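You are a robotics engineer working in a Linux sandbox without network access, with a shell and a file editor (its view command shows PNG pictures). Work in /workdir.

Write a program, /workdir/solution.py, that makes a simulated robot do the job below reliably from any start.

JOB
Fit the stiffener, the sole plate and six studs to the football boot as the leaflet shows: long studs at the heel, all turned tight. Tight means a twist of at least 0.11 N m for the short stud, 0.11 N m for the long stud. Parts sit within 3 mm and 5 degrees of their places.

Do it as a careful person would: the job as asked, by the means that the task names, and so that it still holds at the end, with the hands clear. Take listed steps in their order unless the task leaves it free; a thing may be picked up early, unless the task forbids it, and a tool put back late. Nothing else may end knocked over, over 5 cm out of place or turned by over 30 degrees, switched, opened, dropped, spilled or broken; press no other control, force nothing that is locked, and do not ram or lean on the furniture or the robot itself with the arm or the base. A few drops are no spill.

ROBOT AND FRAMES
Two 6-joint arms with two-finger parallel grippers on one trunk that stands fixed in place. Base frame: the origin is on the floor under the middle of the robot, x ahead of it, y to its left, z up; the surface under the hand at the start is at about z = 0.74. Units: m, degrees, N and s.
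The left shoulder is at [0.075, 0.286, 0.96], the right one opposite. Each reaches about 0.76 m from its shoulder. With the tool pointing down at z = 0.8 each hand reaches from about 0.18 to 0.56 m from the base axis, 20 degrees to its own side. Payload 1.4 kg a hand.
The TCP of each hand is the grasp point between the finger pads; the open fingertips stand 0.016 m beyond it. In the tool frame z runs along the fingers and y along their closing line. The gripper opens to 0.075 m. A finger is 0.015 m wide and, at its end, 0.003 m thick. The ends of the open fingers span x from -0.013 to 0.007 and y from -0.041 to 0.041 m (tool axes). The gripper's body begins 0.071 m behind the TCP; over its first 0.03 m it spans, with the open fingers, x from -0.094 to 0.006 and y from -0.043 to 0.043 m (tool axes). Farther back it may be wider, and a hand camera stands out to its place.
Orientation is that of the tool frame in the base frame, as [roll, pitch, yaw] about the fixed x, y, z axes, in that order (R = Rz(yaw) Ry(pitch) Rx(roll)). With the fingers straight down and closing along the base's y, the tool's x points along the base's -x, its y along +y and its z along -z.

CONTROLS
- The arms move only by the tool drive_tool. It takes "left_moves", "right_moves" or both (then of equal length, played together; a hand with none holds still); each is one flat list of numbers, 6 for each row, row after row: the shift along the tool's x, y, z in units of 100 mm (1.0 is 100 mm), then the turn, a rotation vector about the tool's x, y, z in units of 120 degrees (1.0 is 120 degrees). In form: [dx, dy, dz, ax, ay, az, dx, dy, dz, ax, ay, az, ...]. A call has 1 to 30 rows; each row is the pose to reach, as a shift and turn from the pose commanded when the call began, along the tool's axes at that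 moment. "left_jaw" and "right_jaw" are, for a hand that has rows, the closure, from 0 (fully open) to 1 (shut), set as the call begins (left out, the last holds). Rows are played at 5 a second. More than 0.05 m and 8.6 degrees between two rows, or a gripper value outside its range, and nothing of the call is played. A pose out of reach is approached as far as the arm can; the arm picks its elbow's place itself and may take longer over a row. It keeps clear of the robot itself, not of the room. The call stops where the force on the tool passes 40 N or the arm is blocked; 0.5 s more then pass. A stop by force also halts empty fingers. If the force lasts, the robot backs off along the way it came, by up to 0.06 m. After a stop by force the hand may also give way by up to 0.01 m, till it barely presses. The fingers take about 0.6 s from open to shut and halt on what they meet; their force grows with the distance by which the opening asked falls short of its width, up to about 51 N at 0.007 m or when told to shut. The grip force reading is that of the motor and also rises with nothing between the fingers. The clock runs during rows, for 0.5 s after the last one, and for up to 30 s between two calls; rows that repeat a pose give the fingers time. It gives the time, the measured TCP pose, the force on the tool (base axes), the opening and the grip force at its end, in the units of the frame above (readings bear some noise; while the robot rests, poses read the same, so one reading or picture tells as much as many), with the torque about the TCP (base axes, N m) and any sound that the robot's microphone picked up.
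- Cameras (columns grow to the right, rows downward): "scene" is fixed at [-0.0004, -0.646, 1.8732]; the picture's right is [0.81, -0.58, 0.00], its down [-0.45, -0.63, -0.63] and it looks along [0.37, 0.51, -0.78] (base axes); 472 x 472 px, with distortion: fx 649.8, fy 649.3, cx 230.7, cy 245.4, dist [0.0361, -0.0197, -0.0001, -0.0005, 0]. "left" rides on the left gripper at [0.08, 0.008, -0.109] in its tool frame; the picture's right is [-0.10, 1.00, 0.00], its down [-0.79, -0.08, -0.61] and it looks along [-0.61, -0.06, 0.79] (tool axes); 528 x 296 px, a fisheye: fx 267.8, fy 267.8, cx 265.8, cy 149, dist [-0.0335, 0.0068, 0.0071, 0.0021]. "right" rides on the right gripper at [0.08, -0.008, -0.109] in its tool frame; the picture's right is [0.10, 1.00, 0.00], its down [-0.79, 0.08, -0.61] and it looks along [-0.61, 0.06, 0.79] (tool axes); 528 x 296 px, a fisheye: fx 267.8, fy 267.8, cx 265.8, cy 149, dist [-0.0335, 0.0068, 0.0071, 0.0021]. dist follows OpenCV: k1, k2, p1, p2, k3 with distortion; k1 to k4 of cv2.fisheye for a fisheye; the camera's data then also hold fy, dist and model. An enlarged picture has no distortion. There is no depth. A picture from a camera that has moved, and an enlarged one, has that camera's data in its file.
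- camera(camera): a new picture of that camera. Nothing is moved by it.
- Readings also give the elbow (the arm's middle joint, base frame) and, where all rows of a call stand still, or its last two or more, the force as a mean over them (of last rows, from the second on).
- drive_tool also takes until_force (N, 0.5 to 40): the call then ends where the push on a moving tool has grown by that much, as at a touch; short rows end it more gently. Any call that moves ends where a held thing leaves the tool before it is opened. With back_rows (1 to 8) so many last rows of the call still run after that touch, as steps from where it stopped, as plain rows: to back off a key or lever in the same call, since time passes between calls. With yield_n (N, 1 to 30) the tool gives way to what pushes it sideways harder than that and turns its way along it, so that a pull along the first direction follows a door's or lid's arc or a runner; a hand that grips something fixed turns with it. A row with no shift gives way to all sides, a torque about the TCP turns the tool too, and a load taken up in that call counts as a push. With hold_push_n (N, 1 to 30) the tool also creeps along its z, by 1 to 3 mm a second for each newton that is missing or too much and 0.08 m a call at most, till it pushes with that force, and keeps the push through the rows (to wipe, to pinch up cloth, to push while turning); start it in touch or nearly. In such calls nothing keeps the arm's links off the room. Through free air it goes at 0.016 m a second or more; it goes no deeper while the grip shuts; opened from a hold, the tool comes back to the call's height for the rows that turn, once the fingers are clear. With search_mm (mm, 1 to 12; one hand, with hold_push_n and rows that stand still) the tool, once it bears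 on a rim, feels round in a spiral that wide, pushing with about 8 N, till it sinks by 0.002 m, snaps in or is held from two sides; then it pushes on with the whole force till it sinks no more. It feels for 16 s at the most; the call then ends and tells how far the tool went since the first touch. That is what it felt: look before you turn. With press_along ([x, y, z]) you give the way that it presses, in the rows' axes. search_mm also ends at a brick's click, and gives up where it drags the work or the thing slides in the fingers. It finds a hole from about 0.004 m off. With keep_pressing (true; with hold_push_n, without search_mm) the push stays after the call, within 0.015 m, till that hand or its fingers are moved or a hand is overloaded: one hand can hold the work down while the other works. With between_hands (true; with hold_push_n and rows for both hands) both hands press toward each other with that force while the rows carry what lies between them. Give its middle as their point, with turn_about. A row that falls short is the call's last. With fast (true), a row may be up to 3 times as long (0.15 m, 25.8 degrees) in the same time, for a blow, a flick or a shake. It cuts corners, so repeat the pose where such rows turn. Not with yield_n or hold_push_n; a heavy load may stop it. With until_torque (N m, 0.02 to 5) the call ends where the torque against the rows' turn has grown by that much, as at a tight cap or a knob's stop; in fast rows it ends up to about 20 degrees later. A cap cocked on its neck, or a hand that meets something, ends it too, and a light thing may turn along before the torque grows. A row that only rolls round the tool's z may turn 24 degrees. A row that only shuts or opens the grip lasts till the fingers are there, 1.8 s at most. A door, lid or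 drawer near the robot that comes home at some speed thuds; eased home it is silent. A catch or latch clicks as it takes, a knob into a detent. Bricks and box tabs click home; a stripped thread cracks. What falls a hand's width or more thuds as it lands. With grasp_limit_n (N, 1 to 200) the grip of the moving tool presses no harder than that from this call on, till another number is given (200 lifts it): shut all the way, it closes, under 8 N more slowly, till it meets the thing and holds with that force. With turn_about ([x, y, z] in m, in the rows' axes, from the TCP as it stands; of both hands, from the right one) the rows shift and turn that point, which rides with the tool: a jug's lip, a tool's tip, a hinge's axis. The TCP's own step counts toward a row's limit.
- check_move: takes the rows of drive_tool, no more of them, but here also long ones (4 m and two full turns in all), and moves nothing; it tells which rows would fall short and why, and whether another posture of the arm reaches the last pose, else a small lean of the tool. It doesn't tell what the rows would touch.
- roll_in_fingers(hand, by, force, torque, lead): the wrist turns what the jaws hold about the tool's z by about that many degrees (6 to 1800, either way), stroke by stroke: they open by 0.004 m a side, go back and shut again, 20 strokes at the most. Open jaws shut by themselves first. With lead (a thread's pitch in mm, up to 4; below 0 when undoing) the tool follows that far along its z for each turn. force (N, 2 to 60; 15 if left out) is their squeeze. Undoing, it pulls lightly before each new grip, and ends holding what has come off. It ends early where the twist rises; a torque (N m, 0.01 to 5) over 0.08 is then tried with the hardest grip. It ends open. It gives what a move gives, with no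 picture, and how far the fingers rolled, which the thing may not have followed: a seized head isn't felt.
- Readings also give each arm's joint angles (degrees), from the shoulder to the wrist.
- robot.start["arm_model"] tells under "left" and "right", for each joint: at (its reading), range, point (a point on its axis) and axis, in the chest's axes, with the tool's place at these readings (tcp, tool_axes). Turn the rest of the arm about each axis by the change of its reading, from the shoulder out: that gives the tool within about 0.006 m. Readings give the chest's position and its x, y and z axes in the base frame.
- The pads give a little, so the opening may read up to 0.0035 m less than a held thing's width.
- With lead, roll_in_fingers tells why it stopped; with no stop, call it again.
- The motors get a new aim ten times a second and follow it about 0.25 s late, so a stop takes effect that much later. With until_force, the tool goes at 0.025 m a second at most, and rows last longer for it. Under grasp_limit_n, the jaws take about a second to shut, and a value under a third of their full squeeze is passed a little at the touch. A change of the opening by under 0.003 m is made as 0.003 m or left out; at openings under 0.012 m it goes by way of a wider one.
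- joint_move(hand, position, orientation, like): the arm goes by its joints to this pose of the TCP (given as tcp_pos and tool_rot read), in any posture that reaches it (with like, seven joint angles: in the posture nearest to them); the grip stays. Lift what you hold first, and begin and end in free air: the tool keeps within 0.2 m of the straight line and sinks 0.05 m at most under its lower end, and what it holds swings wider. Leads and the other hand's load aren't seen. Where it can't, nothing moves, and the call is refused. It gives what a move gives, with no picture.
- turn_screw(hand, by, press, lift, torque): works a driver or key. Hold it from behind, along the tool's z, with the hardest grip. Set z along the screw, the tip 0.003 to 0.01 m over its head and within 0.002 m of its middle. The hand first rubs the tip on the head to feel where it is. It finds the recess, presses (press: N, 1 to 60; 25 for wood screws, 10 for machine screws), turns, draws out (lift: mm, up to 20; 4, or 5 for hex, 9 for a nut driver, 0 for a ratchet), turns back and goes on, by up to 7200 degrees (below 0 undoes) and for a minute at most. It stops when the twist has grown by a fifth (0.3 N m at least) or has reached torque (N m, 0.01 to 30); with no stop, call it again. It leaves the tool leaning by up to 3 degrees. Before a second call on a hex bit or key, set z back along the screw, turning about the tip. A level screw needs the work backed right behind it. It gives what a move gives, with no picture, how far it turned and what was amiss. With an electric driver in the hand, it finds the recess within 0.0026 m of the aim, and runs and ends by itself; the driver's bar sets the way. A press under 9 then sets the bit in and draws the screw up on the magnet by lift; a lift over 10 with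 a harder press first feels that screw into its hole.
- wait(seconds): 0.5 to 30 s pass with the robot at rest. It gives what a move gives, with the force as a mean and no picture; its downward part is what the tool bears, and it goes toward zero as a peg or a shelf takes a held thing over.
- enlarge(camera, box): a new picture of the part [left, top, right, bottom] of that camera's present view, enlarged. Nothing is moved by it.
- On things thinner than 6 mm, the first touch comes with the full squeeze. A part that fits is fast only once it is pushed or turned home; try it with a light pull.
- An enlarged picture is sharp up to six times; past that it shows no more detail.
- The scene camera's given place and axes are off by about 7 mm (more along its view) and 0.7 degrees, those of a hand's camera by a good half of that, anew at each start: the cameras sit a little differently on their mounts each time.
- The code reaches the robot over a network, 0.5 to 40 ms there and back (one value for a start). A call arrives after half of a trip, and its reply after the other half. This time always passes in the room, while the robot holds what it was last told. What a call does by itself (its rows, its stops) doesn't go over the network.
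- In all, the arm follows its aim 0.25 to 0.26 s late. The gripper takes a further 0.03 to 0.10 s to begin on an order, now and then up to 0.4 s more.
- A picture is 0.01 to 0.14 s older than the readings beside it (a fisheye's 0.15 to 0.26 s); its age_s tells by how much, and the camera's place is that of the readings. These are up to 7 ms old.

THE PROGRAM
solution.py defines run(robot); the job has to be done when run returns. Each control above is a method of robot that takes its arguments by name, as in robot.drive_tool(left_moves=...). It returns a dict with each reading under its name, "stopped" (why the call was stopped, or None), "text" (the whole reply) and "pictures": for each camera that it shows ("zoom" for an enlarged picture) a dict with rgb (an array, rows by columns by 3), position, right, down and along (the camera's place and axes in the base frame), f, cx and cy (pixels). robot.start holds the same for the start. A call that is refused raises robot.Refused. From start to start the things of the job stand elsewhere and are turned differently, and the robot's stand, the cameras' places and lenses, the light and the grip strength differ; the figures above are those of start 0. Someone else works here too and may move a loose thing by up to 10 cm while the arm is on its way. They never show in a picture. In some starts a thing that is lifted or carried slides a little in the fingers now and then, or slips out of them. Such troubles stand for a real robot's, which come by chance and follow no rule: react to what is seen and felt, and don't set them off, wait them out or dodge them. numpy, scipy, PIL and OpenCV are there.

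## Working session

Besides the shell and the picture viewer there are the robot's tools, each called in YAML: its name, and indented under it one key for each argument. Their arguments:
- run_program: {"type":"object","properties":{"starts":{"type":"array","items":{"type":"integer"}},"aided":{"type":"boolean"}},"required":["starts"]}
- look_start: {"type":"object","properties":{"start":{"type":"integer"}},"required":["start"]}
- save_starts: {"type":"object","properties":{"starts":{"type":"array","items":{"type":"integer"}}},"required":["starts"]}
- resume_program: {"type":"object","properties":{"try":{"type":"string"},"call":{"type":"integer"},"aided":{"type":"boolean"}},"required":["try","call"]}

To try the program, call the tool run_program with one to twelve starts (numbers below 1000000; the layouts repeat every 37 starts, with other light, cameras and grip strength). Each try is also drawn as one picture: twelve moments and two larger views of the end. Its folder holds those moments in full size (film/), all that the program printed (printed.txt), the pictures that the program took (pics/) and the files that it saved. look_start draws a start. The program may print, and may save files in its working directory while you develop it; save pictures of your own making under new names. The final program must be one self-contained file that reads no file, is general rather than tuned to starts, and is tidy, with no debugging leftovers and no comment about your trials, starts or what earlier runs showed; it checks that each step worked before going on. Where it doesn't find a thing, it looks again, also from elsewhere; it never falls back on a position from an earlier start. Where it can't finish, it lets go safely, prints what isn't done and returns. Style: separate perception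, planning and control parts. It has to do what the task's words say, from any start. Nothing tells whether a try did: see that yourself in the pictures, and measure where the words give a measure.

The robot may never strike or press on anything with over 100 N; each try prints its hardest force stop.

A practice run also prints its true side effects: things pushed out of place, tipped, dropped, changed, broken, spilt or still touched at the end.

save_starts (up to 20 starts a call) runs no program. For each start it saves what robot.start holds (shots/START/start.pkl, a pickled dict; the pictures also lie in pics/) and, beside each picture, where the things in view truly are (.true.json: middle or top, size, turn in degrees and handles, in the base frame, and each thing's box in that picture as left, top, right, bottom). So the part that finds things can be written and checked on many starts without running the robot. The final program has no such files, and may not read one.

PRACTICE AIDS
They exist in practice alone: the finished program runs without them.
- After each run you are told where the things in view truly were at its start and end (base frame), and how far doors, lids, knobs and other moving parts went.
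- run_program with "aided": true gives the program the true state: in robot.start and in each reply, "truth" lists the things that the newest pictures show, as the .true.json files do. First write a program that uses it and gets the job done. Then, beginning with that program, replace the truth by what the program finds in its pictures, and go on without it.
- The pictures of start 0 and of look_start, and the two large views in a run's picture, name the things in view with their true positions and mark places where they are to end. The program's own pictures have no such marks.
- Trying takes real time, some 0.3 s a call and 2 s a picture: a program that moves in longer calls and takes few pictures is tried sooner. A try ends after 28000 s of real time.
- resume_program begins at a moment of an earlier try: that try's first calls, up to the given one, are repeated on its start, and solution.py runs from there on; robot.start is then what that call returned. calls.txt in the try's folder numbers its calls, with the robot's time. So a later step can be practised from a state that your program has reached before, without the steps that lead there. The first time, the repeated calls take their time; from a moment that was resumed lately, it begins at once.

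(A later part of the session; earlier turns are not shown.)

```bash
cd /workdir && cat src/a_geometry.py src/b_shapes.py src/d_planning.py
```

```text
"""Fits the stiffener, the sole plate and six studs to a football boot.

Parts: geometry, the shapes of the things, perception, planning, control, the job.
Lengths are in metres and angles in degrees unless a name says otherwise.
"""
from collections import namedtuple
from functools import partial
from itertools import product

import cv2
import numpy as np
from scipy.ndimage import gaussian_filter1d
from scipy.optimize import least_squares
from scipy.spatial import ConvexHull
from scipy.spatial.transform import Rotation

# ====================================================================== geometry

MM = 1e-3
UP = np.array([0.0, 0.0, 1.0])


def rot_x(angle):
    c, s = np.cos(np.radians(angle)), np.sin(np.radians(angle))
    return np.array([[1, 0, 0], [0, c, -s], [0, s, c]])


def rot_y(angle):
    c, s = np.cos(np.radians(angle)), np.sin(np.radians(angle))
    return np.array([[c, 0, s], [0, 1, 0], [-s, 0, c]])


def rot_z(angle):
    c, s = np.cos(np.radians(angle)), np.sin(np.radians(angle))
    return np.array([[c, -s, 0], [s, c, 0], [0, 0, 1]])


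def pose(rotation=np.eye(3), position=(0, 0, 0)):
    result = np.eye(4)
    result[:3, :3], result[:3, 3] = rotation, position
    return result


def shift(x=0.0, y=0.0, z=0.0):
    return pose(position=(x, y, z))


def level(position, yaw):
    return pose(rot_z(yaw), position)


def inverse(frame):
    return pose(frame[:3, :3].T, -frame[:3, :3].T @ frame[:3, 3])


def carry(frame, points):
    return np.asarray(points) @ frame[:3, :3].T + frame[:3, 3]


def from_twist(twist):
    """A pose from a shift and a rotation vector in radians."""
    return pose(cv2.Rodrigues(np.array(twist[3:], float))[0], twist[:3])


def to_twist(frame):
    return np.r_[frame[:3, 3], Rotation.from_matrix(frame[:3, :3]).as_rotvec()]


def yaw_of(frame):
    return np.degrees(np.arctan2(frame[1, 0], frame[0, 0]))


def tilt_of(frame):
    return np.degrees(np.arccos(np.clip(frame[2, 2], -1, 1)))


def wrap(angle, period=360.0):
    return (angle + period / 2) % period - period / 2


def norm(vector):
    return float(np.linalg.norm(vector))


def ring(radius, z, count=24, centre=(0, 0), start=0.0):
    a = np.radians(start + np.arange(count) * 360 / count)
    return np.c_[centre[0] + radius * np.cos(a), centre[1] + radius * np.sin(a), np.full(count, z)]


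def rounded_box(half_x, half_y, radius, z):
    a = np.radians([0, 30, 60, 90])
    corner = np.c_[half_x - radius + radius * np.cos(a), half_y - radius + radius * np.sin(a)]
    return at_height(np.vstack([corner, corner[::-1] * [-1, 1], -corner, corner[::-1] * [1, -1]]), z)


def at_height(points, z):
    return np.c_[np.asarray(points)[:, :2], np.full(len(points), z)]


def along_contour(corners, step):
    """Evenly spaced points and tangents on a closed polygon."""
    sides = np.roll(corners, -1, 0) - corners
    lengths = np.linalg.norm(sides, axis=1)
    ends = np.cumsum(lengths)
    count = max(6, int(ends[-1] / step))
    way = (np.arange(count) + 0.5) * ends[-1] / count
    k = np.searchsorted(ends, way)
    tangents = sides[k] / lengths[k, None]
    return corners[k] + tangents * (way - ends[k] + lengths[k])[:, None], tangents


def faces_eye(points, tangents, eye):
    """Where the outer side of a counter-clockwise level contour is turned to the eye."""
    return tangents[:, 1] * (eye[0] - points[:, 0]) - tangents[:, 0] * (eye[1] - points[:, 1]) > 0


class Solid:
    """A convex body."""

    def __init__(self, corners, planes=None):
        self.corners = np.asarray(corners, float)
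        self.planes = np.unique(ConvexHull(corners).equations.round(7), axis=0) if planes is None else planes

    def moved(self, frame):
        normals = self.planes[:, :3] @ frame[:3, :3].T
        return Solid(carry(frame, self.corners), np.c_[normals, self.planes[:, 3] - normals @ frame[:3, 3]])

    def meets_rays(self, eye, points, margin, reach=1.0):
        """Which lines of sight to the points, drawn out by the factor reach, pass through the body."""
        height = self.planes[:, :3] @ eye + self.planes[:, 3] - margin
        slope = (points - eye) @ self.planes[:, :3].T
        crossing = -height / np.where(np.abs(slope) < 1e-12, 1e-12, slope)
        enter = np.where(slope < 0, crossing, 0).max(1, initial=0)
        return enter < np.where(slope >= 0, crossing, reach).min(1, initial=reach)

    def outline(self, eye, step, others=()):
        """Points and tangents of the silhouette, but for those in line with the other bodies."""
        ahead = self.corners.mean(0) - eye
        right = np.cross(ahead, [0.1, 0.2, 1.0])
        rays = self.corners - eye
        flat = np.c_[rays @ right, rays @ np.cross(right, ahead) / norm(ahead)] / (rays @ ahead)[:, None]
        order = cv2.convexHull((flat * 1e3).astype(np.float32), clockwise=False, returnPoints=False)[:, 0]
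        points, tangents = along_contour(self.corners[order], step)
        free = np.ones(len(points), bool)
        for other in others:
            free &= ~other.meets_rays(eye, points, 0.3 * MM, reach=2.0)
        return points[free], tangents[free]

# ====================================================================== shapes
# Boot and plate: x from heel to toe, z = 0 on the boot's sole and under the plate.
# Stud: z = 0 under its flange, x through a corner of its hexagon.

TABLE_Z = 0.74
SOLE_Z = TABLE_Z + 0.125
HOLES = np.array([[88, 27], [88, -20], [34, 28], [34, -28], [-100, -19], [-100, 19]]) * MM
HOLE_IS_HEEL = HOLES[:, 0] < 0
INSERT_TOP = 4.4 * MM
POCKET = np.array([-32, 0, -2]) * MM
PLATE_TOP = 5.1 * MM
BLOCK_TOP = 18 * MM
BLOCK_SEATS = np.array([[x, y] for x in (-50, 0, 50) for y in (-25, 25)]) * MM
THREAD_LENGTH, THREAD_PITCH, STARTED_HEIGHT = 5 * MM, 0.8 * MM, 3.5 * MM
STUD_FLATS, RIB_WIDTH = 14 * MM, 11.4 * MM
LUG_LENGTH, LUG_THICKNESS, LUG_OFFSET = 40 * MM, 5 * MM, 21.5 * MM

_TOE = [(53, -48.5), (78, -44.5), (99, -38.6), (116, -29.3), (129.5, -17.2), (137.6, -5.5), (140.2, 7.7),
        (137.6, 21), (129.5, 31.2), (116, 41), (99, 47.6), (78, 50), (53, 50)]
_HEEL = [(-80, 35.8), (-98, 34.3), (-116, 30.8), (-129, 23.3), (-137.5, 12), (-140, 0), (-137.5, -12),
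         (-129, -23.3), (-116, -30.8), (-98, -34.3), (-80, -35.8)]
_WAIST = [(31.5, 45.6), (19, 37.1), (6, 30.8), (-6, 26.7), (-19, 24.4), (-32, 23.6), (-45, 24.3), (-57, 26.5),
          (-69, 30.5)]
SOLE_OUTLINE = (np.array(_TOE + [(27, 44.6), (0, 36.6), (-27, 33.6), (-53, 35.2)] + _HEEL
                         + [(-53, -37.8), (-27, -40), (0, -43), (27, -47)]) * [0.9954, 0.977] - [0.2, 0]) * MM
PLATE_OUTLINE = np.array(_TOE + _WAIST + _HEEL + [(x, -y) for x, y in _WAIST[:0:-1]] + [(33, -47.2)]) * MM
BOOT_BOXES = np.array([[(0, 0, -60), (142, 52, 62)], [(0, 0, -117), (160, 75, 8)], [(-85, -60, -95), (20, 45, 25)],
                       [(70, 290, 0), (190, 110, 150)]]) * MM


def stack(*layers):
    return Solid(np.vstack(layers) * MM)


INSERT = stack(ring(4.35, 0, 16), ring(4.35, 3.55, 16), ring(3.55, 4.36, 16))
FLANGE = stack(rounded_box(45, 13, 4, 0.3), rounded_box(45, 13, 4, 1.4))
RIB = stack(rounded_box(36.9, 5.7, 3, 1.7), rounded_box(36.9, 5.7, 3, 10.7), rounded_box(35.4, 4.2, 1.5, 12.1))
LUGS = [stack(rounded_box(20, 2.5, 1, 4), rounded_box(20, 2.5, 1, 12)).moved(shift(POCKET[0], y))
        for y in (-LUG_OFFSET, LUG_OFFSET)]
BLOCK = stack(rounded_box(75, 50, 1, 0), rounded_box(75, 50, 1, 18))
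BOOT_BODY = Solid(np.vstack([at_height(SOLE_OUTLINE * 1.1, z) for z in (-0.04, 0.02)]))
STUD_FLANGE = stack(ring(9.49, 0.2), ring(9.49, 1.0))
STUD_THREAD = stack(ring(2.5, 0, 12), ring(2.5, -5, 12))
STUD_HEXAGON = {heel: stack(ring(8.05, 1.2, 6), ring(8.05, top, 6)) for heel, top in ((False, 8.85), (True, 12.9))}
STUD_TIP = {heel: stack(ring(6.7, foot), ring(4.9, foot + 5.5), ring(4.1, foot + 6.2))
            for heel, foot in ((False, 8.85), (True, 12.9))}

FINGER_CORNER = np.array([6, 0, 16]) * MM
FINGER = [stack([(6, 0, 16), (-5.5, 0, 16), (6, 3, 16), (-5.5, 3, 16)],
                [(6, 0, -11), (-30, 0, -11), (6, 7.8, -11), (-30, 7.8, -11)]),
          stack([(6, 0, -11), (-30, 0, -11), (6, 7.8, -11), (-30, 7.8, -11)],
                [(6, 0, -75), (-94, 0, -75), (6, 24, -75), (-94, 24, -75)])]
PALM = stack([(x, y, z) for x in (-100, 8) for y in (-65, 65) for z in (-110, -68)])


def hand_balls(gap):
    """Balls (x, y, z, radius) in the tool frame that cover the hand and its camera."""
    half = gap / MM / 2
    fingers = [(x, side * (half + y), z, radius) for side in (-1, 1) for x, y, z, radius in (
        (2, 1.5, 12, 4), (-4, 4, -5, 9), (-22, 4, -8, 8), (-6, 9, -35, 12), (-42, 9, -35, 12), (-10, 14, -65, 16),
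        (-76, 14, -65, 16))]
    palm = [(x, y, -88, 21) for x in (-80, -46, -12) for y in (-45, 0, 45)]
    rest = [(80, 0, -109, 16), (55, 0, -110, 10), (30, 0, -110, 10), (-44, 0, -130, 42), (-44, 0, -170, 42)]
    return np.array(fingers + palm + rest) * MM


def stud_seat(hole):
    return shift(*HOLES[hole], PLATE_TOP)


def stud_solids(heel):
    return [STUD_FLANGE, STUD_HEXAGON[heel], STUD_TIP[heel]]


def gripper_solids(gap):
    """The fingers and the palm in the tool frame."""
    mirrors = [pose(np.diag([1.0, side, 1.0]), (0, side * gap / 2, 0)) for side in (-1, 1)]
    return [part.moved(mirror) for part in FINGER for mirror in mirrors] + [PALM]


# ====================================================================== planning
# Joints: base, shoulder, elbow, wrist pitch, wrist yaw, wrist roll.

UPPER_ARM, FOREARM, WRIST = 0.264, np.array([0.245, 0, 0.06]), 0.074
HAND = np.array([0.044, 0, 0.1663])
FLANGE_TO_TOOL = np.array([[0, 0, 1.0], [0, 1, 0], [-1, 0, 0]])
BASE = {"left": np.array([0.06, 0.3, 0.96]), "right": np.array([0.06, -0.3, 0.96])}
JOINT_AXES = (2, 1, 1, 1, 2, 2)
WRIST_RANGE = np.array([81, 81, 111])
AIM_RANGE = np.array([180, 180, 171, 87, 87, 117])
CAMERA = np.array([0.08, 0, -0.109])
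TRUNK_FRONT, TRUNK_TOP, COLUMN = 0.215, 0.9, 0.115  # how near the hand's camera may come to the robot itself
STIFFNESS = np.radians([80, 80, 80, 10, 10, 10])  # N m for each degree
CRUISE_Z = SOLE_Z + 0.068
RIB_GRIP_Z, LUG_GRIP_Z, STUD_GRIP_Z = 4.2 * MM, 6.9 * MM, 2.6 * MM
TURNING_GRIP_Z = 3.4 * MM
FIRST_TURN, STROKE = 30, 60
STUD_ORDER = (0, 2, 1, 3, 5, 4)
TIGHT = 2 * 0.11  # N m: twice what is asked, as the twist is read only roughly

Grasp = namedtuple("Grasp", "tool gap width")


class Trouble(Exception):
    """A step cannot go on as it is."""


def attitude(heading, pitch):
    """The tool's axes with upright pads, the fingers leaning from straight down by pitch toward heading."""
    return rot_z(heading) @ rot_y(-pitch) @ np.diag([-1.0, 1, -1])


def corner_pose(place, heading, pitch):
    """The tool's pose that puts the fingertips' lowest corners to both sides of that place."""
    return pose(attitude(heading, pitch), place) @ shift(*-FINGER_CORNER)


def bearing(side, place):
    return np.degrees(np.arctan2(place[1] - BASE[side][1], place[0] - BASE[side][0]))


def links(side, q):
    """The frames of the six joints."""
    steps = [pose(rot_z(q[0]), BASE[side]), pose(rot_y(q[1]), (0.02, 0, 0)), pose(rot_y(q[2] - 90), (0, 0, UPPER_ARM)),
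             pose(rot_y(q[3]), FOREARM), pose(rot_z(q[4]), (WRIST, 0, 0)), pose(rot_x(q[5]) @ FLANGE_TO_TOOL)]
    frames = [steps[0]]
    for step in steps[1:]:
        frames.append(frames[-1] @ step)
    return frames


def forward(side, q):
    return links(side, q)[-1] @ shift(*HAND)


def solve_joints(side, tool):
    """The joints for a pose of the tool, or None if it is too far."""
    wrist = carry(tool, -HAND) - BASE[side]
    base = np.degrees(np.arctan2(wrist[1], wrist[0]))
    fingers = rot_z(-base) @ tool[:3, 2]
    dip, yaw = np.arctan2(-fingers[2], fingers[0]), np.degrees(np.arcsin(fingers[1]))
    out, up = np.hypot(*wrist[:2]) - 0.02 - WRIST * np.cos(dip), wrist[2] + WRIST * np.sin(dip)
    fore = norm(FOREARM)
    cosine = (out ** 2 + up ** 2 - UPPER_ARM ** 2 - fore ** 2) / (2 * UPPER_ARM * fore)
    if abs(cosine) > 1:
        return None
    bend = np.arccos(cosine)
    shoulder = np.degrees(np.arctan2(out, up) - np.arctan2(fore * np.sin(bend), UPPER_ARM + fore * cosine))
    elbow = np.degrees(bend + np.arctan2(FOREARM[2], FOREARM[0]))
    rest = (rot_z(base) @ rot_y(np.degrees(dip)) @ rot_z(yaw)).T @ tool[:3, :3] @ FLANGE_TO_TOOL.T
    return np.array([base, shoulder, elbow, np.degrees(dip) - shoulder - elbow + 90, yaw,
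                     np.degrees(np.arctan2(rest[2, 1], rest[1, 1]))])


def ease_at(side, tool):
    """About how many degrees the arm has to spare before a joint's limit, a nearly straight elbow or the trunk."""
    q = solve_joints(side, tool)
    if q is None:
        return -np.inf
    camera = carry(tool, CAMERA)
    room = min(max(camera[0] - TRUNK_FRONT, camera[2] - TRUNK_TOP), norm((camera - BASE[side])[:2]) - COLUMN)
    return min((q[2] - 42) / 2, 162 - q[2], q[1] + 60, *(WRIST_RANGE - np.abs(q[3:])), room / (4 * MM))


def levers(side, q, point):
    """How far a point of the tool goes for one degree of each joint, as columns."""
    frames = links(side, q)
    place = carry(frames[-1], HAND + point)
    return np.radians([np.cross(frame[:3, k], place - frame[:3, 3]) for frame, k in zip(frames, JOINT_AXES)]).T


def weight_torques(side, q):
    """What the arm's own weight does at each joint, in N m."""
    frames = links(side, q)
    at = [frame[:3, 3] for frame in frames]
    masses = [(1.3, (at[1] + at[2]) / 2, 1), (1.0, (at[2] + at[3]) / 2, 2), (0.45, 0.3 * at[3] + 0.7 * at[4], 3),
              (0.4, carry(frames[5], [0, 0, 0.03]), 4), (0.6, carry(frames[5], [0.025, 0, 0.08]), 5)]
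    axes = [frame[:3, k] for frame, k in zip(frames, JOINT_AXES)]
    moments = [sum(mass * (centre - at[j]) for mass, centre, link in masses if link >= j) for j in range(6)]
    return np.array([9.81 * (moment[0] * axis[1] - moment[1] * axis[0]) for moment, axis in zip(moments, axes)])


def heft(side, q):
    """The joints' friction against the usual: the shoulder's grows with the weight that it bears."""
    return np.r_[1, (2 + max(2, weight_torques(side, q)[1])) / 11.5, 1, 1, 1, 1]


class Calibration:
    """Tells the true pose of a hand and its camera from the motors' readings.

    The unknowns are the joints' zeros, their sag under weight, their play, the camera's seat on the
    hand and the place of the boot, which stands still and serves as the target.
    """

    EXPECTED = np.r_[np.zeros(6), 0.08, 0.04, 0.08, 0.3, 0.5, 0.5, 0.13, 0.01, 0.01, 0.06, 0.18, 0.16, np.zeros(10)]
    SPREAD = np.r_[np.full(6, 2.0), 0.02, 0.02, 0.05, 0.2, 0.3, 0.1, 0.06, 0.01, 0.01, 0.06, 0.1, 0.1,
                   4, 4, 4, 0.4, 0.4, 0.4, 30, 30, 2.5, 5]

    def __init__(self, side, mount):
        self.side, self.given_mount = side, mount
        self.values = self.EXPECTED.copy()
        self.first_boot, self.fingers, self.records = None, None, []

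    def error(self, torques, slack, values=None):
        values = self.values if values is None else values
        return values[:6] + values[6:12] * torques - values[12:18] * slack

    @property
    def play(self):
        return np.maximum(self.values[12:18], 0.02)

    def readings_for(self, true):
        return true - self.error(weight_torques(self.side, true - self.values[:6]), 0.0)

    def mount(self, values=None):
        values = self.values if values is None else values
        return self.given_mount @ from_twist(np.r_[values[18:21] * MM, np.radians(values[21:24])])

    def boot(self, values=None):
        values = self.values if values is None else values
        return self.first_boot @ level(values[24:27] * MM, values[27])

    @staticmethod
    def _whitener(sighting, millimetres, degrees):
        spread = np.linalg.inv(sighting.information + np.eye(6))
        return np.linalg.cholesky(np.linalg.inv(
            spread + np.diag(np.r_[[millimetres * MM] * 3, [np.radians(degrees)] * 3] ** 2))).T

    def add_fingers(self, sighting):
        self.fingers = (inverse(sighting.pose), self._whitener(sighting, 0.15, 1.0))
        self.solve()

    def add_boot(self, q, torques, slack, sighting):
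        if self.first_boot is None:
            seen = forward(self.side, q + self.error(torques, slack)) @ self.mount() @ sighting.pose
            self.first_boot = level([*seen[:2, 3], SOLE_Z], yaw_of(seen))
        self.records.append((q, torques, slack, inverse(sighting.pose), self._whitener(sighting, 0.4, 0.1)))
        self.solve()

    def _misfit(self, values):
        seat = inverse(self.mount(values))
        parts = [(values - self.EXPECTED) / self.SPREAD]
        if self.fingers:
            parts.append(self.fingers[1] @ to_twist(self.fingers[0] @ seat))
        for q, torques, slack, unseen, whitener in self.records:
            tool = forward(self.side, q + self.error(torques, slack, values))
            parts.append(whitener @ to_twist(unseen @ seat @ inverse(tool) @ self.boot(values)))
        return np.concatenate(parts)

    def solve(self):
        self.values = least_squares(self._misfit, self.values, loss="soft_l1", f_scale=2.0, x_scale=self.SPREAD,
                                    max_nfev=12).x


def corner_of(tool):
    return carry(tool, FINGER_CORNER)


def heading_of(tool):
    return np.degrees(np.arctan2(-tool[0, 1], tool[1, 1]))


def pitch_of(tool):
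    fingers = rot_z(-heading_of(tool)) @ tool[:3, 2]
    return np.degrees(np.arctan2(fingers[0], -fingers[2]))


def polar(side, tool):
    """Bearing, distance and height of the fingertips, and the hand's swing from the bearing and its pitch."""
    place = corner_of(tool)
    angle = bearing(side, place)
    return np.array([angle, norm((place - BASE[side])[:2]), place[2], wrap(heading_of(tool) - angle), pitch_of(tool)])


def within_reach(side, angle, distance, z, swing, pitch, spare=0.0):
    """The pose with these polar figures, but nearer to the arm's base or farther from it if it has to be."""
    tools = [corner_pose([*(BASE[side] + rot_z(angle) @ [distance + change, 0, 0])[:2], z], angle + swing, pitch)
             for change in sorted(np.arange(-25, 11) * 0.01, key=abs) if distance + change > 0.1]
    easy = next((tool for tool in tools if ease_at(side, tool) >= spare), None)
    return max(tools, key=partial(ease_at, side)) if easy is None else easy


def raised(side, tool, z, spare=0.0):
    """The pose with the fingertips at that height."""
    angle, distance, _, swing, pitch = polar(side, tool)
    return within_reach(side, angle, distance, z, swing, pitch, spare)


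def route(side, start, goal):
    """Poses that lead from start to goal: up, across above everything on the table, and down."""
    def climb(tool):
        z = corner_of(tool)[2]
        heights = np.linspace(z, CRUISE_Z, 2 + int((CRUISE_Z - z) / 0.03))[1:] if z < CRUISE_Z else []
        return [tool] + [raised(side, tool, height) for height in heights]

    up, down = climb(start), climb(goal)
    first, last = polar(side, up[-1]), polar(side, down[-1])
    count = int(np.abs((last - first) / [8, 0.06, 0.06, 15, 15]).max()) + 1
    across = [within_reach(side, *figures) for figures in np.linspace(first, last, count + 1)[1:-1]]
    return up[1:] + across + down[::-1]


def backed_off(side, tool, height):
    """The pose from which the shoulder alone lowers the fingertips by that much to this pose."""
    q = solve_joints(side, tool)
    if q is None:
        return shift(z=height) @ tool
    return forward(side, q + np.eye(6)[1] * height / levers(side, q, FINGER_CORNER)[2, 1])


def level_as(goal, tool, point, degrees):
    """The goal, but leaning about the point as the tool does if that is within so many degrees of it."""
    turn = tool[:3, :3] @ goal[:3, :3].T
    lean = turn @ rot_z(-yaw_of(turn))
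    centre = carry(goal, point)
    return goal if tilt_of(lean) > degrees else pose(lean, centre) @ shift(*-centre) @ goal


def is_seated(offset):
    """Whether a flat part, that far off its seat, lies in it."""
    return (norm(offset[:2, 3]) < 1.8 * MM and offset[2, 3] < 1.0 * MM and abs(yaw_of(offset)) < 1.8
            and tilt_of(offset) < 2.5)


def balls_at(tool, gap):
    balls = hand_balls(gap)
    return carry(tool, balls[:, :3]), balls[:, 3]


def on_boot(frame):
    return frame[2, 3] > SOLE_Z - 0.02


def ease_beside_boot(side, tool, gap, boot, margin=0.008):
    """The arm's ease, or the mm by which a hand at the table clears the boot, its stand and the leaflet."""
    centres, radii = balls_at(tool, gap)
    local = carry(inverse(boot), centres)
    room = min((np.linalg.norm(np.maximum(np.abs(local - middle) - half, 0), axis=1) - radii).min()
               for middle, half in BOOT_BOXES)
    return min(ease_at(side, tool), np.inf if on_boot(tool) else (room - margin) / MM)


def room_between(tool, other, gap=0.075):
    (centres, radii), (others, other_radii) = balls_at(tool, gap), balls_at(other, gap)
    return (np.linalg.norm(centres[:, None] - others, axis=2) - radii[:, None] - other_radii).min()


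def looking_pose(mount, target, heading, elevation, distance, slant):
    """The pose from which the camera sees the target that many degrees (slant) off the fingers' direction."""
    axes = attitude(heading, 90 - elevation - slant)
    eye = target - distance * rot_z(heading) @ rot_y(elevation)[:, 0]
    return pose(axes, eye - axes @ mount[:3, 3])


def overlook(side, mount, target, distance):
    """A pose that shows the target from well above, clear of the fingers."""
    tools = [looking_pose(mount, target, bearing(side, target), elevation, distance * share, 18)
             for share in (1, 0.8) for elevation in (*range(64, 25, -4), 70, 76, 82)]
    return max(tools, key=lambda tool: min(6, ease_at(side, tool)))


def watching_pose(side, mount, target, heading, elevation, others):
    """The nearest pose from which to watch the target along about that heading, clear of the other hand's poses."""
    for distance in np.arange(0.22, 0.46, 0.02):
        for turn, rise, slant in product((0, 10, -10), (0, -5), (20, 27, 36)):
            tool = looking_pose(mount, target, heading + turn, elevation + rise, distance, slant)
            if (ease_at(side, tool) > 5 and balls_at(tool, 0.075)[0][:, 2].min() > SOLE_Z + 0.04
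                    and min(room_between(tool, other) for other in others) > 0.04):
                return tool
    raise Trouble("the %s camera finds no place to watch from" % side)


def rib_grasp(side, part, boot):
    """How to take the stiffener by its rib so as to lay it in the pocket, or None.

    The jaws may be askew: the light part turns to lie flat between them as they shut.
    """
    options = []
    for ahead, pitch in product((-0.016, 0, 0.016), (38, 42, 46, 50)):
        grip = corner_pose([ahead, 0, RIB_GRIP_Z], 0, pitch)
        laying = ease_at(side, boot @ shift(*(POCKET + 0.02 * UP)) @ grip)
        for skew, flip in product(range(-30, 31, 5), (0, 180)):
            tool = part @ pose(rot_z(flip)) @ level([ahead, 0, 0], skew) @ shift(-ahead) @ grip
            gap = 0.034 + 0.0005 * abs(skew)
            taking = ease_beside_boot(side, tool, gap, boot, 0.012)
            if taking >= 2 and laying >= 0:
                spare = min(7, taking, laying, ease_at(side, raised(side, tool, CRUISE_Z, 4)))
                cost = 150 * abs(ahead) + 0.2 * abs(skew) + 0.04 * (pitch - 38) ** 2
                options.append((spare - cost, Grasp(tool, gap, RIB_WIDTH)))
    return max(options, key=lambda option: option[0])[1] if options else None


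def raking_poses(side, part):
    """Two poses between which the shut fingertips draw one end of the stiffener toward the arm."""
    end = min((carry(part, [x, 0, 5 * MM]) for x in (-0.026, 0.026)), key=lambda p: norm(p - BASE[side]))
    outward = rot_z(bearing(side, end))[:, 0]
    for pitch, roll in ((44, 0), (48, 0), (52, 30), (56, 30)):
        axes = attitude(bearing(side, end), pitch) @ rot_z(roll)
        tools = [pose(axes, end + way * outward) @ shift(*-FINGER_CORNER) for way in (0.022, -0.04)]
        if ease_at(side, tools[0]) > (2 if pitch < 56 else -3):
            return tools
    raise Trouble("the stiffener lies out of reach")


def lug_grip(lug, heading, pitch):
    """The tool in the plate's frame as it holds a lug: by its ends if the heading is across the plate."""
    return corner_pose([POCKET[0], lug * LUG_OFFSET, LUG_GRIP_Z], heading, pitch)


def lug_grasp(side, part, boot):
    """How to take the plate by the ends of the lug that will lie nearer to the arm, or None."""
    lug = np.sign(carry(inverse(boot), BASE[side])[1])

    def spare(grip):
        return min(10, ease_at(side, part @ grip), ease_at(side, boot @ shift(z=0.03) @ grip))

    grip = max((lug_grip(lug, -lug * 90, pitch) for pitch in (30, 35, 40, 45)), key=spare)
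    return Grasp(part @ grip, LUG_LENGTH + 0.018, LUG_LENGTH) if spare(grip) >= 0 else None


def plate_shift(side, part, boot):
    """How to take a plate that lies awkwardly, and the pose in which to let it go at a better place."""
    height = part[2, 3] if not on_boot(part) else boot[2, 3] - SOLE_Z + TABLE_Z
    place, options = [*(BASE[side][:2] + [0.38, 0.03]), height], []
    for lug, heading, pitch, share in product((-1, 1), (0, 90, 180, 270), (20, 30, 42), (0, 0.3, 0.6)):
        grip = lug_grip(lug, heading, pitch)
        left_over = share * wrap(yaw_of(part) - yaw_of(boot))
        target = level(place, yaw_of(boot) + left_over) @ grip
        spare = min(8, ease_beside_boot(side, part @ grip, 0.058, boot), ease_at(side, target))
        width = LUG_LENGTH if heading % 180 else LUG_THICKNESS
        options.append((spare - 0.05 * abs(left_over) + 10 * width, Grasp(part @ grip, width + 0.018, width), target))
    return max(options, key=lambda option: option[0])[1:]


def stud_hover(side, place, boot):
    """A pose above a stud in the block from which the camera sees it closely."""
    def merit(swing):
        tool = corner_pose(place + 0.03 * UP, bearing(side, place) + swing, 38)
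        return min(5, ease_beside_boot(side, tool, 0.034, boot)) - 0.02 * abs(swing)

    swing = max(range(-90, 91, 15), key=merit)
    return backed_off(side, corner_pose(place, bearing(side, place) + swing, 38), 0.05)


def stud_grasp(side, stud, pitch, boot):
    """The ease of taking a standing stud by two flats with that pitch, and the best heading for it."""
    place = carry(stud, [0, 0, STUD_GRIP_Z])
    ahead = bearing(side, place)
    options = []
    for swing in wrap(yaw_of(stud) - ahead, 60) + np.array([-120, -60, 0, 60, 120]):
        tool = corner_pose(place, ahead + swing, pitch)
        options.append((min(8, ease_beside_boot(side, tool, 0.032, boot)) - 0.04 * abs(swing), ahead + swing))
    return max(options)


def sweep(side, place, pitch, span):
    """The ease and the lowest heading of the easiest turn of that span round a standing stud."""
    headings = round(bearing(side, place)) + np.arange(-60, 61, 5)
    eases = [ease_at(side, corner_pose(place, heading, pitch)) for heading in headings]
    count = span // 5 + 1
    return max((min(eases[k:k + count]), headings[k]) for k in range(len(headings) - count + 1))


def stud_transfer(side, stud, seat, boot):
    """The pitch, the heading in the block and the heading on the boot with which to move a stud."""
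    options = []
    for pitch in (35, 40, 45, 50):
        taking, heading = stud_grasp(side, stud, pitch, boot)
        setting, low = sweep(side, seat[:3, 3], pitch, FIRST_TURN)
        options.append((min(taking, setting) - 0.1 * abs(pitch - 39), pitch, heading, low + FIRST_TURN))
    return max(options)[1:]


def stroke_plan(side, place):
    """The pitch and the lowest heading for the strokes that turn a stud."""
    options = {pitch: sweep(side, place, pitch, STROKE + 10) for pitch in (35, 40, 45)}
    pitch = max(options, key=lambda pitch: min(10, options[pitch][0]) - 0.1 * pitch)
    return pitch, options[pitch][1]
```

```bash
cd /workdir && cp -r src src_051 && python mkfinal.py && cp solution.py final_052.py && python -c "import ast;ast.parse(open('solution.py').read())" && grep -n -i -E "open\(|pickle|truth|start[0-9]|log\(|note\(" solution.py
```

```text
undefined set()
unused top set()
unused in Solid []
unused in View []
unused in Trouble []
unused in Calibration []
unused in Stopped []
unused in Arm []
unused in Wrench []
unused in Job []
unused attrs set()
long [] lines 1987
238:def _log(rgb, channel):
239:    return 60 * np.log(rgb[..., channel] + 20)
243:    return _log(rgb, 1)
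247:    return _log(rgb, 0)
251:    return -0.75 * (_log(rgb, 0) + _log(rgb, 1))
255:    return _log(rgb, 0) - _log(rgb, 1)
259:    return 1.5 * (_log(rgb, 0) - _log(rgb, 1))
263:    return 2 * (_log(rgb, 1) - _log(rgb, 2))
267:    return 1.5 * (_log(rgb, 2) - _log(rgb, 1)) + 0.5 * (rgb[..., 2] - rgb[..., 1])
271:    return _log(rgb, 2)
275:    return _log(rgb, 0) - _log(rgb, 2)
287:    return _above(_log(rgb, 2) - _log(rgb, 1), 21, 8) * _above(-shade_wood(rgb), 35, 16) * _above(rgb[..., 2], 70, 30)
```

run_program:
  starts: [316,331,300,301,302,303,304,305,306,307,308,309]

```text
start 316: the program ran to its end; ended at 2408 s after 1029 calls; force stops 0; side effects: none; picture: runs/052_start316/film.png
truly, at the start (base frame, m): stiffener middle [0.597, 0.186, 0.746], turned -106.0 degrees; sole plate middle [0.452, 0.31, 0.746], turned -68.0 degrees; short stud middle [0.421, -0.276, 0.763], turned -60.0 degrees; short stud middle [0.471, -0.362, 0.763], turned -60.0 degrees; short stud middle [0.464, -0.25, 0.763], turned -60.0 degrees; short stud middle [0.489, -0.294, 0.763], turned -60.0 degrees; long stud middle [0.446, -0.319, 0.765], turned -60.0 degrees; long stud middle [0.515, -0.337, 0.765], turned -60.0 degrees; stud block middle [0.468, -0.306, 0.749], turned -60.0 degrees
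truly, at the end (base frame, m): stiffener middle [0.53, 0.032, 0.869], turned -90.0 degrees; sole plate middle [0.53, 0.0, 0.871], turned -90.0 degrees; short stud middle [0.557, -0.088, 0.875], turned 147.0 degrees; short stud middle [0.51, -0.088, 0.875], turned 132.0 degrees; short stud middle [0.558, -0.034, 0.875], turned 138.0 degrees; short stud middle [0.502, -0.034, 0.875], turned 138.0 degrees; long stud middle [0.549, 0.1, 0.877], turned 146.0 degrees; long stud middle [0.511, 0.1, 0.877], turned 147.0 degrees; stud block middle [0.466, -0.307, 0.749], turned -60.0 degrees
All parts are fitted and tight.

start 331: the program ran to its end; ended at 2534 s after 1087 calls; force stops 0; side effects: none; picture: runs/052_start331/film.png
truly, at the start (base frame, m): stiffener middle [0.665, 0.306, 0.746], turned -78.0 degrees; sole plate middle [0.448, 0.287, 0.746], turned -71.0 degrees; short stud middle [0.491, -0.259, 0.763], turned -57.0 degrees; short stud middle [0.546, -0.342, 0.763], turned -57.0 degrees; short stud middle [0.533, -0.231, 0.763], turned -57.0 degrees; short stud middle [0.56, -0.273, 0.763], turned -57.0 degrees; long stud middle [0.519, -0.301, 0.765], turned -57.0 degrees; long stud middle [0.588, -0.315, 0.765], turned -57.0 degrees; stud block middle [0.54, -0.287, 0.749], turned -57.0 degrees
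truly, at the end (base frame, m): stiffener middle [0.531, 0.032, 0.869], turned -90.0 degrees; sole plate middle [0.531, -0.001, 0.871], turned -90.0 degrees; short stud middle [0.557, -0.088, 0.875], turned 152.0 degrees; short stud middle [0.51, -0.088, 0.875], turned 140.0 degrees; short stud middle [0.558, -0.034, 0.875], turned 83.0 degrees; short stud middle [0.502, -0.034, 0.875], turned 147.0 degrees; long stud middle [0.549, 0.1, 0.877], turned 144.0 degrees; long stud middle [0.511, 0.1, 0.877], turned 150.0 degrees; stud block middle [0.538, -0.287, 0.749], turned -57.0 degrees
Trouble: the sole plate doesn't go home.
All parts are fitted and tight.

start 300: the program ran to its end; ended at 2307 s after 925 calls; force stops 0; side effects: none; picture: runs/052_start300/film.png
truly, at the start (base frame, m): stiffener middle [0.556, 0.262, 0.746], turned -128.0 degrees; sole plate middle [0.397, 0.315, 0.746], turned -92.0 degrees; short stud middle [0.507, -0.187, 0.763], turned -118.0 degrees; short stud middle [0.46, -0.276, 0.763], turned -118.0 degrees; short stud middle [0.551, -0.211, 0.763], turned -118.0 degrees; short stud middle [0.527, -0.255, 0.763], turned -118.0 degrees; long stud middle [0.483, -0.231, 0.765], turned -118.0 degrees; long stud middle [0.504, -0.299, 0.765], turned -118.0 degrees; stud block middle [0.505, -0.243, 0.749], turned -118.0 degrees
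truly, at the end (base frame, m): stiffener middle [0.53, 0.032, 0.869], turned 90.0 degrees; sole plate middle [0.53, -0.001, 0.871], turned -90.0 degrees; short stud middle [0.558, -0.034, 0.875], turned -36.0 degrees; short stud middle [0.557, -0.088, 0.875], turned 90.0 degrees; short stud middle [0.502, -0.034, 0.875], turned 19.0 degrees; short stud middle [0.51, -0.088, 0.875], turned 78.0 degrees; long stud middle [0.549, 0.1, 0.877], turned 26.0 degrees; long stud middle [0.511, 0.1, 0.877], turned 27.0 degrees; stud block middle [0.505, -0.243, 0.749], turned -118.0 degrees
All parts are fitted and tight.

start 301: the program ran to its end; ended at 2296 s after 906 calls; force stops 0; side effects: none; picture: runs/052_start301/film.png
truly, at the start (base frame, m): stiffener middle [0.649, 0.33, 0.746], turned -83.0 degrees; sole plate middle [0.454, 0.279, 0.746], turned -84.0 degrees; short stud middle [0.344, -0.192, 0.763], turned -60.0 degrees; short stud middle [0.394, -0.279, 0.763], turned -60.0 degrees; short stud middle [0.388, -0.168, 0.763], turned -60.0 degrees; short stud middle [0.413, -0.211, 0.763], turned -60.0 degrees; long stud middle [0.369, -0.236, 0.765], turned -60.0 degrees; long stud middle [0.437, -0.255, 0.765], turned -60.0 degrees; stud block middle [0.391, -0.223, 0.749], turned -60.0 degrees
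truly, at the end (base frame, m): stiffener middle [0.531, 0.032, 0.869], turned -90.0 degrees; sole plate middle [0.531, 0.0, 0.871], turned -90.0 degrees; short stud middle [0.557, -0.088, 0.875], turned 77.0 degrees; short stud middle [0.558, -0.034, 0.875], turned 138.0 degrees; short stud middle [0.51, -0.088, 0.875], turned 76.0 degrees; short stud middle [0.502, -0.034, 0.875], turned 79.0 degrees; long stud middle [0.549, 0.1, 0.877], turned 146.0 degrees; long stud middle [0.511, 0.1, 0.877], turned 88.0 degrees; stud block middle [0.39, -0.224, 0.749], turned -60.0 degrees
All parts are fitted and tight.

start 302: the program ran to its end; ended at 2451 s after 985 calls; force stops 0; side effects: none; picture: runs/052_start302/film.png
truly, at the start (base frame, m): stiffener middle [0.574, 0.193, 0.746], turned -98.0 degrees; sole plate middle [0.439, 0.285, 0.746], turned -77.0 degrees; short stud middle [0.394, -0.172, 0.763], turned -120.0 degrees; short stud middle [0.344, -0.259, 0.763], turned -120.0 degrees; short stud middle [0.438, -0.197, 0.763], turned -120.0 degrees; short stud middle [0.413, -0.241, 0.763], turned -120.0 degrees; long stud middle [0.369, -0.215, 0.765], turned -120.0 degrees; long stud middle [0.387, -0.284, 0.765], turned -120.0 degrees; stud block middle [0.391, -0.228, 0.749], turned -120.0 degrees
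truly, at the end (base frame, m): stiffener middle [0.53, 0.031, 0.869], turned -90.0 degrees; sole plate middle [0.53, -0.001, 0.871], turned -90.0 degrees; short stud middle [0.51, -0.088, 0.875], turned 15.0 degrees; short stud middle [0.557, -0.088, 0.875], turned -34.0 degrees; short stud middle [0.502, -0.034, 0.875], turned 20.0 degrees; short stud middle [0.558, -0.034, 0.875], turned 18.0 degrees; long stud middle [0.549, 0.1, 0.877], turned 86.0 degrees; long stud middle [0.511, 0.1, 0.877], turned 31.0 degrees; stud block middle [0.391, -0.228, 0.749], turned -120.0 degrees
All parts are fitted and tight.

start 303: the program ran to its end; ended at 2441 s after 1022 calls; force stops 0; side effects: none; picture: runs/052_start303/film.png
truly, at the start (base frame, m): stiffener middle [0.548, 0.345, 0.746], turned -112.0 degrees; sole plate middle [0.401, 0.257, 0.746], turned -85.0 degrees; short stud middle [0.459, -0.259, 0.763], turned -95.0 degrees; short stud middle [0.45, -0.358, 0.763], turned -95.0 degrees; short stud middle [0.509, -0.263, 0.763], turned -95.0 degrees; short stud middle [0.504, -0.313, 0.763], turned -95.0 degrees; long stud middle [0.454, -0.309, 0.765], turned -95.0 degrees; long stud middle [0.5, -0.363, 0.765], turned -95.0 degrees; stud block middle [0.479, -0.311, 0.749], turned -95.0 degrees
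truly, at the end (base frame, m): stiffener middle [0.53, 0.032, 0.869], turned 91.0 degrees; sole plate middle [0.53, -0.001, 0.871], turned -90.0 degrees; short stud middle [0.558, -0.034, 0.875], turned 78.0 degrees; short stud middle [0.557, -0.088, 0.875], turned 79.0 degrees; short stud middle [0.502, -0.034, 0.875], turned 81.0 degrees; short stud middle [0.51, -0.088, 0.875], turned 73.0 degrees; long stud middle [0.549, 0.1, 0.877], turned 86.0 degrees; long stud middle [0.511, 0.1, 0.877], turned 91.0 degrees; stud block middle [0.479, -0.311, 0.749], turned -95.0 degrees
All parts are fitted and tight.

start 304: the program ran to its end; ended at 2413 s after 968 calls; force stops 0; side effects: none; picture: runs/052_start304/film.png
truly, at the start (base frame, m): stiffener middle [0.709, 0.302, 0.746], turned -94.0 degrees; sole plate middle [0.421, 0.273, 0.746], turned -79.0 degrees; short stud middle [0.48, -0.239, 0.763], turned -82.0 degrees; short stud middle [0.495, -0.338, 0.763], turned -82.0 degrees; short stud middle [0.537, -0.282, 0.763], turned -82.0 degrees; long stud middle [0.488, -0.289, 0.765], turned -82.0 degrees; long stud middle [0.544, -0.331, 0.765], turned -82.0 degrees; stud block middle [0.512, -0.285, 0.749], turned -82.0 degrees
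truly, at the end (base frame, m): stiffener middle [0.53, 0.032, 0.869], turned 90.0 degrees; sole plate middle [0.53, -0.001, 0.871], turned -90.0 degrees; short stud middle [0.557, -0.088, 0.875], turned 88.0 degrees; short stud middle [0.558, -0.034, 0.875], turned 78.0 degrees; short stud middle [0.51, -0.088, 0.875], turned 105.0 degrees; short stud middle [0.502, -0.034, 0.875], turned 80.0 degrees; long stud middle [0.549, 0.1, 0.877], turned 86.0 degrees; long stud middle [0.511, 0.1, 0.877], turned 92.0 degrees; stud block middle [0.513, -0.287, 0.749], turned -83.0 degrees
Trouble: a stud has slid in the fingers.
All parts are fitted and tight.

start 305: the program ran to its end; ended at 2388 s after 929 calls; force stops 0; side effects: none; picture: runs/052_start305/film.png
truly, at the start (base frame, m): stiffener middle [0.622, 0.188, 0.746], turned -101.0 degrees; sole plate middle [0.376, 0.23, 0.746], turned -85.0 degrees; short stud middle [0.375, -0.132, 0.763], turned -90.0 degrees; short stud middle [0.375, -0.232, 0.763], turned -90.0 degrees; short stud middle [0.425, -0.132, 0.763], turned -90.0 degrees; short stud middle [0.425, -0.182, 0.763], turned -90.0 degrees; long stud middle [0.375, -0.182, 0.765], turned -90.0 degrees; long stud middle [0.425, -0.232, 0.765], turned -90.0 degrees; stud block middle [0.4, -0.182, 0.749], turned -90.0 degrees
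truly, at the end (base frame, m): stiffener middle [0.53, 0.031, 0.869], turned -90.0 degrees; sole plate middle [0.531, -0.001, 0.871], turned -90.0 degrees; short stud middle [0.558, -0.034, 0.875], turned 17.0 degrees; short stud middle [0.557, -0.088, 0.875], turned 89.0 degrees; short stud middle [0.502, -0.034, 0.875], turned 83.0 degrees; short stud middle [0.51, -0.088, 0.875], turned 72.0 degrees; long stud middle [0.549, 0.1, 0.877], turned 27.0 degrees; long stud middle [0.511, 0.1, 0.877], turned 91.0 degrees; stud block middle [0.4, -0.182, 0.749], turned -90.0 degrees
All parts are fitted and tight.

start 306: the program ran to its end; ended at 2347 s after 937 calls; force stops 0; side effects: none; picture: runs/052_start306/film.png
truly, at the start (base frame, m): stiffener middle [0.539, 0.307, 0.746], turned -94.0 degrees; sole plate middle [0.391, 0.196, 0.746], turned -113.0 degrees; short stud middle [0.454, -0.256, 0.763], turned -96.0 degrees; short stud middle [0.444, -0.355, 0.763], turned -96.0 degrees; short stud middle [0.504, -0.261, 0.763], turned -96.0 degrees; short stud middle [0.499, -0.31, 0.763], turned -96.0 degrees; long stud middle [0.449, -0.305, 0.765], turned -96.0 degrees; long stud middle [0.494, -0.36, 0.765], turned -96.0 degrees; stud block middle [0.474, -0.308, 0.749], turned -96.0 degrees
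truly, at the end (base frame, m): stiffener middle [0.53, 0.031, 0.869], turned -90.0 degrees; sole plate middle [0.53, 0.0, 0.871], turned -90.0 degrees; short stud middle [0.558, -0.034, 0.875], turned 83.0 degrees; short stud middle [0.557, -0.088, 0.875], turned 88.0 degrees; short stud middle [0.502, -0.034, 0.875], turned 83.0 degrees; short stud middle [0.51, -0.088, 0.875], turned 78.0 degrees; long stud middle [0.549, 0.1, 0.877], turned 85.0 degrees; long stud middle [0.511, 0.1, 0.877], turned 92.0 degrees; stud block middle [0.473, -0.309, 0.749], turned -96.0 degrees
All parts are fitted and tight.

start 307: the program ran to its end; ended at 2410 s after 962 calls; force stops 0; side effects: none; picture: runs/052_start307/film.png
truly, at the start (base frame, m): stiffener middle [0.657, 0.21, 0.746], turned -107.0 degrees; sole plate middle [0.394, 0.275, 0.746], turned -88.0 degrees; short stud middle [0.451, -0.27, 0.763], turned -77.0 degrees; short stud middle [0.473, -0.367, 0.763], turned -77.0 degrees; short stud middle [0.5, -0.259, 0.763], turned -77.0 degrees; short stud middle [0.511, -0.308, 0.763], turned -77.0 degrees; long stud middle [0.462, -0.319, 0.765], turned -77.0 degrees; long stud middle [0.522, -0.356, 0.765], turned -77.0 degrees; stud block middle [0.487, -0.313, 0.749], turned -77.0 degrees
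truly, at the end (base frame, m): stiffener middle [0.53, 0.032, 0.869], turned 90.0 degrees; sole plate middle [0.53, -0.001, 0.871], turned -90.0 degrees; short stud middle [0.557, -0.088, 0.875], turned 87.0 degrees; short stud middle [0.558, -0.034, 0.875], turned 84.0 degrees; short stud middle [0.51, -0.088, 0.875], turned 80.0 degrees; short stud middle [0.502, -0.034, 0.875], turned 82.0 degrees; long stud middle [0.549, 0.1, 0.877], turned 90.0 degrees; long stud middle [0.511, 0.1, 0.877], turned 91.0 degrees; stud block middle [0.486, -0.313, 0.749], turned -77.0 degrees
All parts are fitted and tight.

start 308: the program ran to its end; ended at 2372 s after 941 calls; force stops 0; side effects: none; picture: runs/052_start308/film.png
truly, at the start (base frame, m): stiffener middle [0.565, 0.259, 0.746], turned -120.0 degrees; sole plate middle [0.411, 0.323, 0.746], turned -67.0 degrees; short stud middle [0.493, -0.219, 0.763], turned -84.0 degrees; short stud middle [0.504, -0.318, 0.763], turned -84.0 degrees; short stud middle [0.543, -0.213, 0.763], turned -84.0 degrees; short stud middle [0.548, -0.263, 0.763], turned -84.0 degrees; long stud middle [0.498, -0.268, 0.765], turned -84.0 degrees; long stud middle [0.553, -0.313, 0.765], turned -84.0 degrees
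truly, at the end (base frame, m): stiffener middle [0.531, 0.031, 0.869], turned 90.0 degrees; sole plate middle [0.531, -0.001, 0.871], turned -90.0 degrees; short stud middle [0.557, -0.088, 0.875], turned 89.0 degrees; short stud middle [0.558, -0.034, 0.875], turned 82.0 degrees; short stud middle [0.502, -0.034, 0.875], turned 23.0 degrees; short stud middle [0.51, -0.088, 0.875], turned 74.0 degrees; long stud middle [0.549, 0.1, 0.877], turned 87.0 degrees; long stud middle [0.511, 0.1, 0.877], turned 84.0 degrees; stud block middle [0.522, -0.266, 0.749], turned -84.0 degrees
All parts are fitted and tight.

start 309: the program ran to its end; ended at 2291 s after 893 calls; force stops 0; side effects: none; picture: runs/052_start309/film.png
truly, at the start (base frame, m): stiffener middle [0.658, 0.292, 0.746], turned -120.0 degrees; sole plate middle [0.456, 0.281, 0.746], turned -92.0 degrees; short stud middle [0.488, -0.202, 0.763], turned -96.0 degrees; short stud middle [0.478, -0.301, 0.763], turned -96.0 degrees; short stud middle [0.537, -0.207, 0.763], turned -96.0 degrees; short stud middle [0.532, -0.256, 0.763], turned -96.0 degrees; long stud middle [0.483, -0.251, 0.765], turned -96.0 degrees; long stud middle [0.527, -0.306, 0.765], turned -96.0 degrees; stud block middle [0.507, -0.254, 0.749], turned -96.0 degrees
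truly, at the end (base frame, m): stiffener middle [0.53, 0.031, 0.869], turned 90.0 degrees; sole plate middle [0.531, -0.001, 0.871], turned -90.0 degrees; short stud middle [0.558, -0.034, 0.875], turned 22.0 degrees; short stud middle [0.557, -0.088, 0.875], turned 75.0 degrees; short stud middle [0.502, -0.034, 0.875], turned 21.0 degrees; short stud middle [0.51, -0.088, 0.875], turned 73.0 degrees; long stud middle [0.549, 0.1, 0.877], turned 84.0 degrees; long stud middle [0.511, 0.1, 0.877], turned 89.0 degrees; stud block middle [0.506, -0.254, 0.749], turned -95.0 degrees
Trouble: the left camera doesn't see the stiffener where it should be.
All parts are fitted and tight.
```

View /workdir/runs/052_start304/film.png

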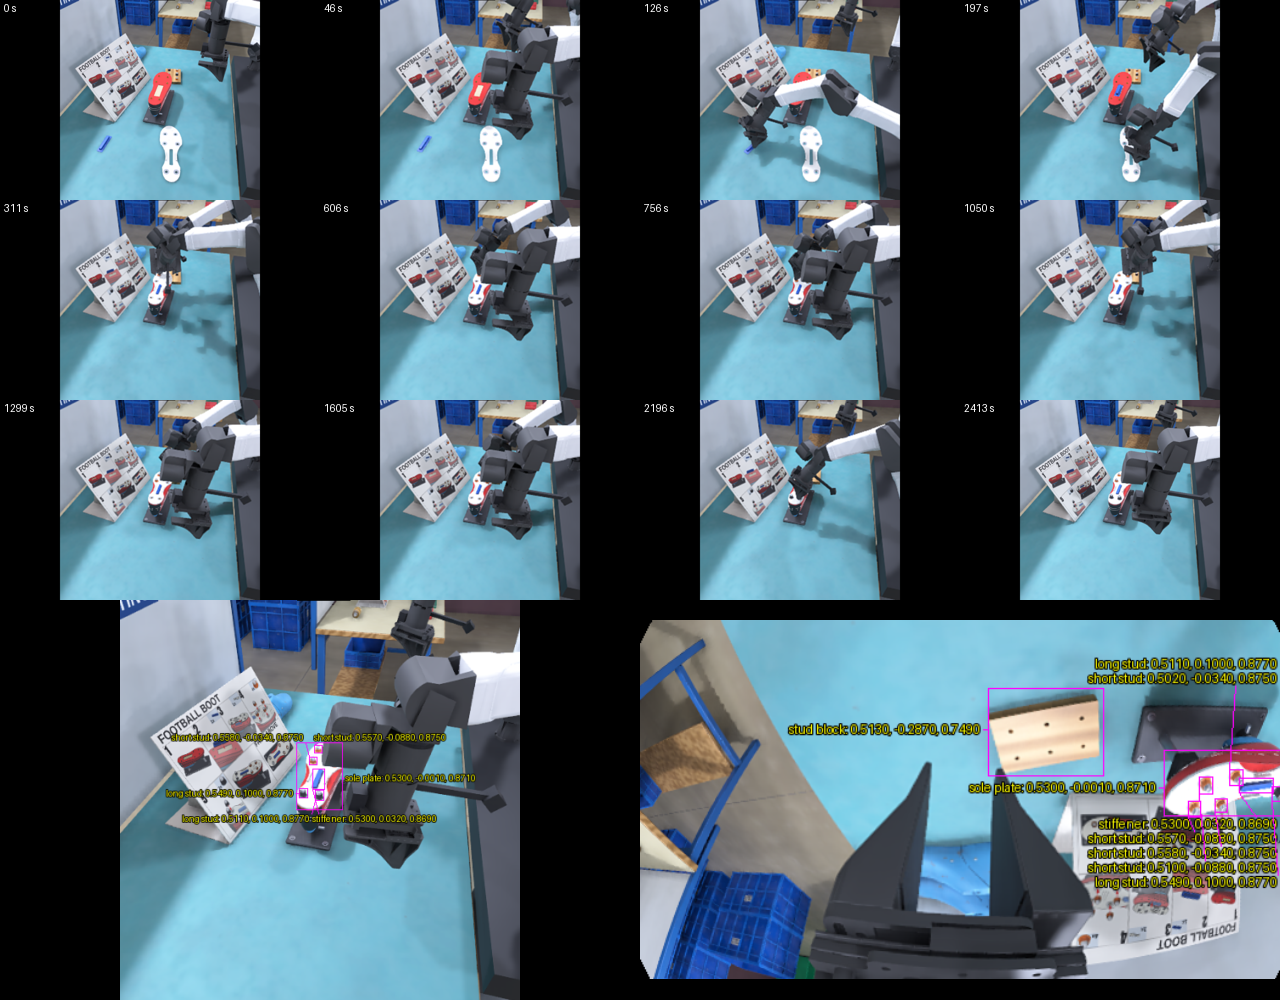

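```bash
cd /workdir; ls runs/052_start304 | head; tail -5 runs/052_start304/calls.txt | cut -c1-300; cat runs/052_start304/printed.txt
```

```text
calls.txt
film
film.png
pics
printed.txt
solution.py
964 2405.7 s drive_tool
965 2407.4 s drive_tool
966 2407.4 s enlarge
967 2408.9 s drive_tool
968 2413.4 s drive_tool
Trouble: a stud has slid in the fingers.
All parts are fitted and tight.
```

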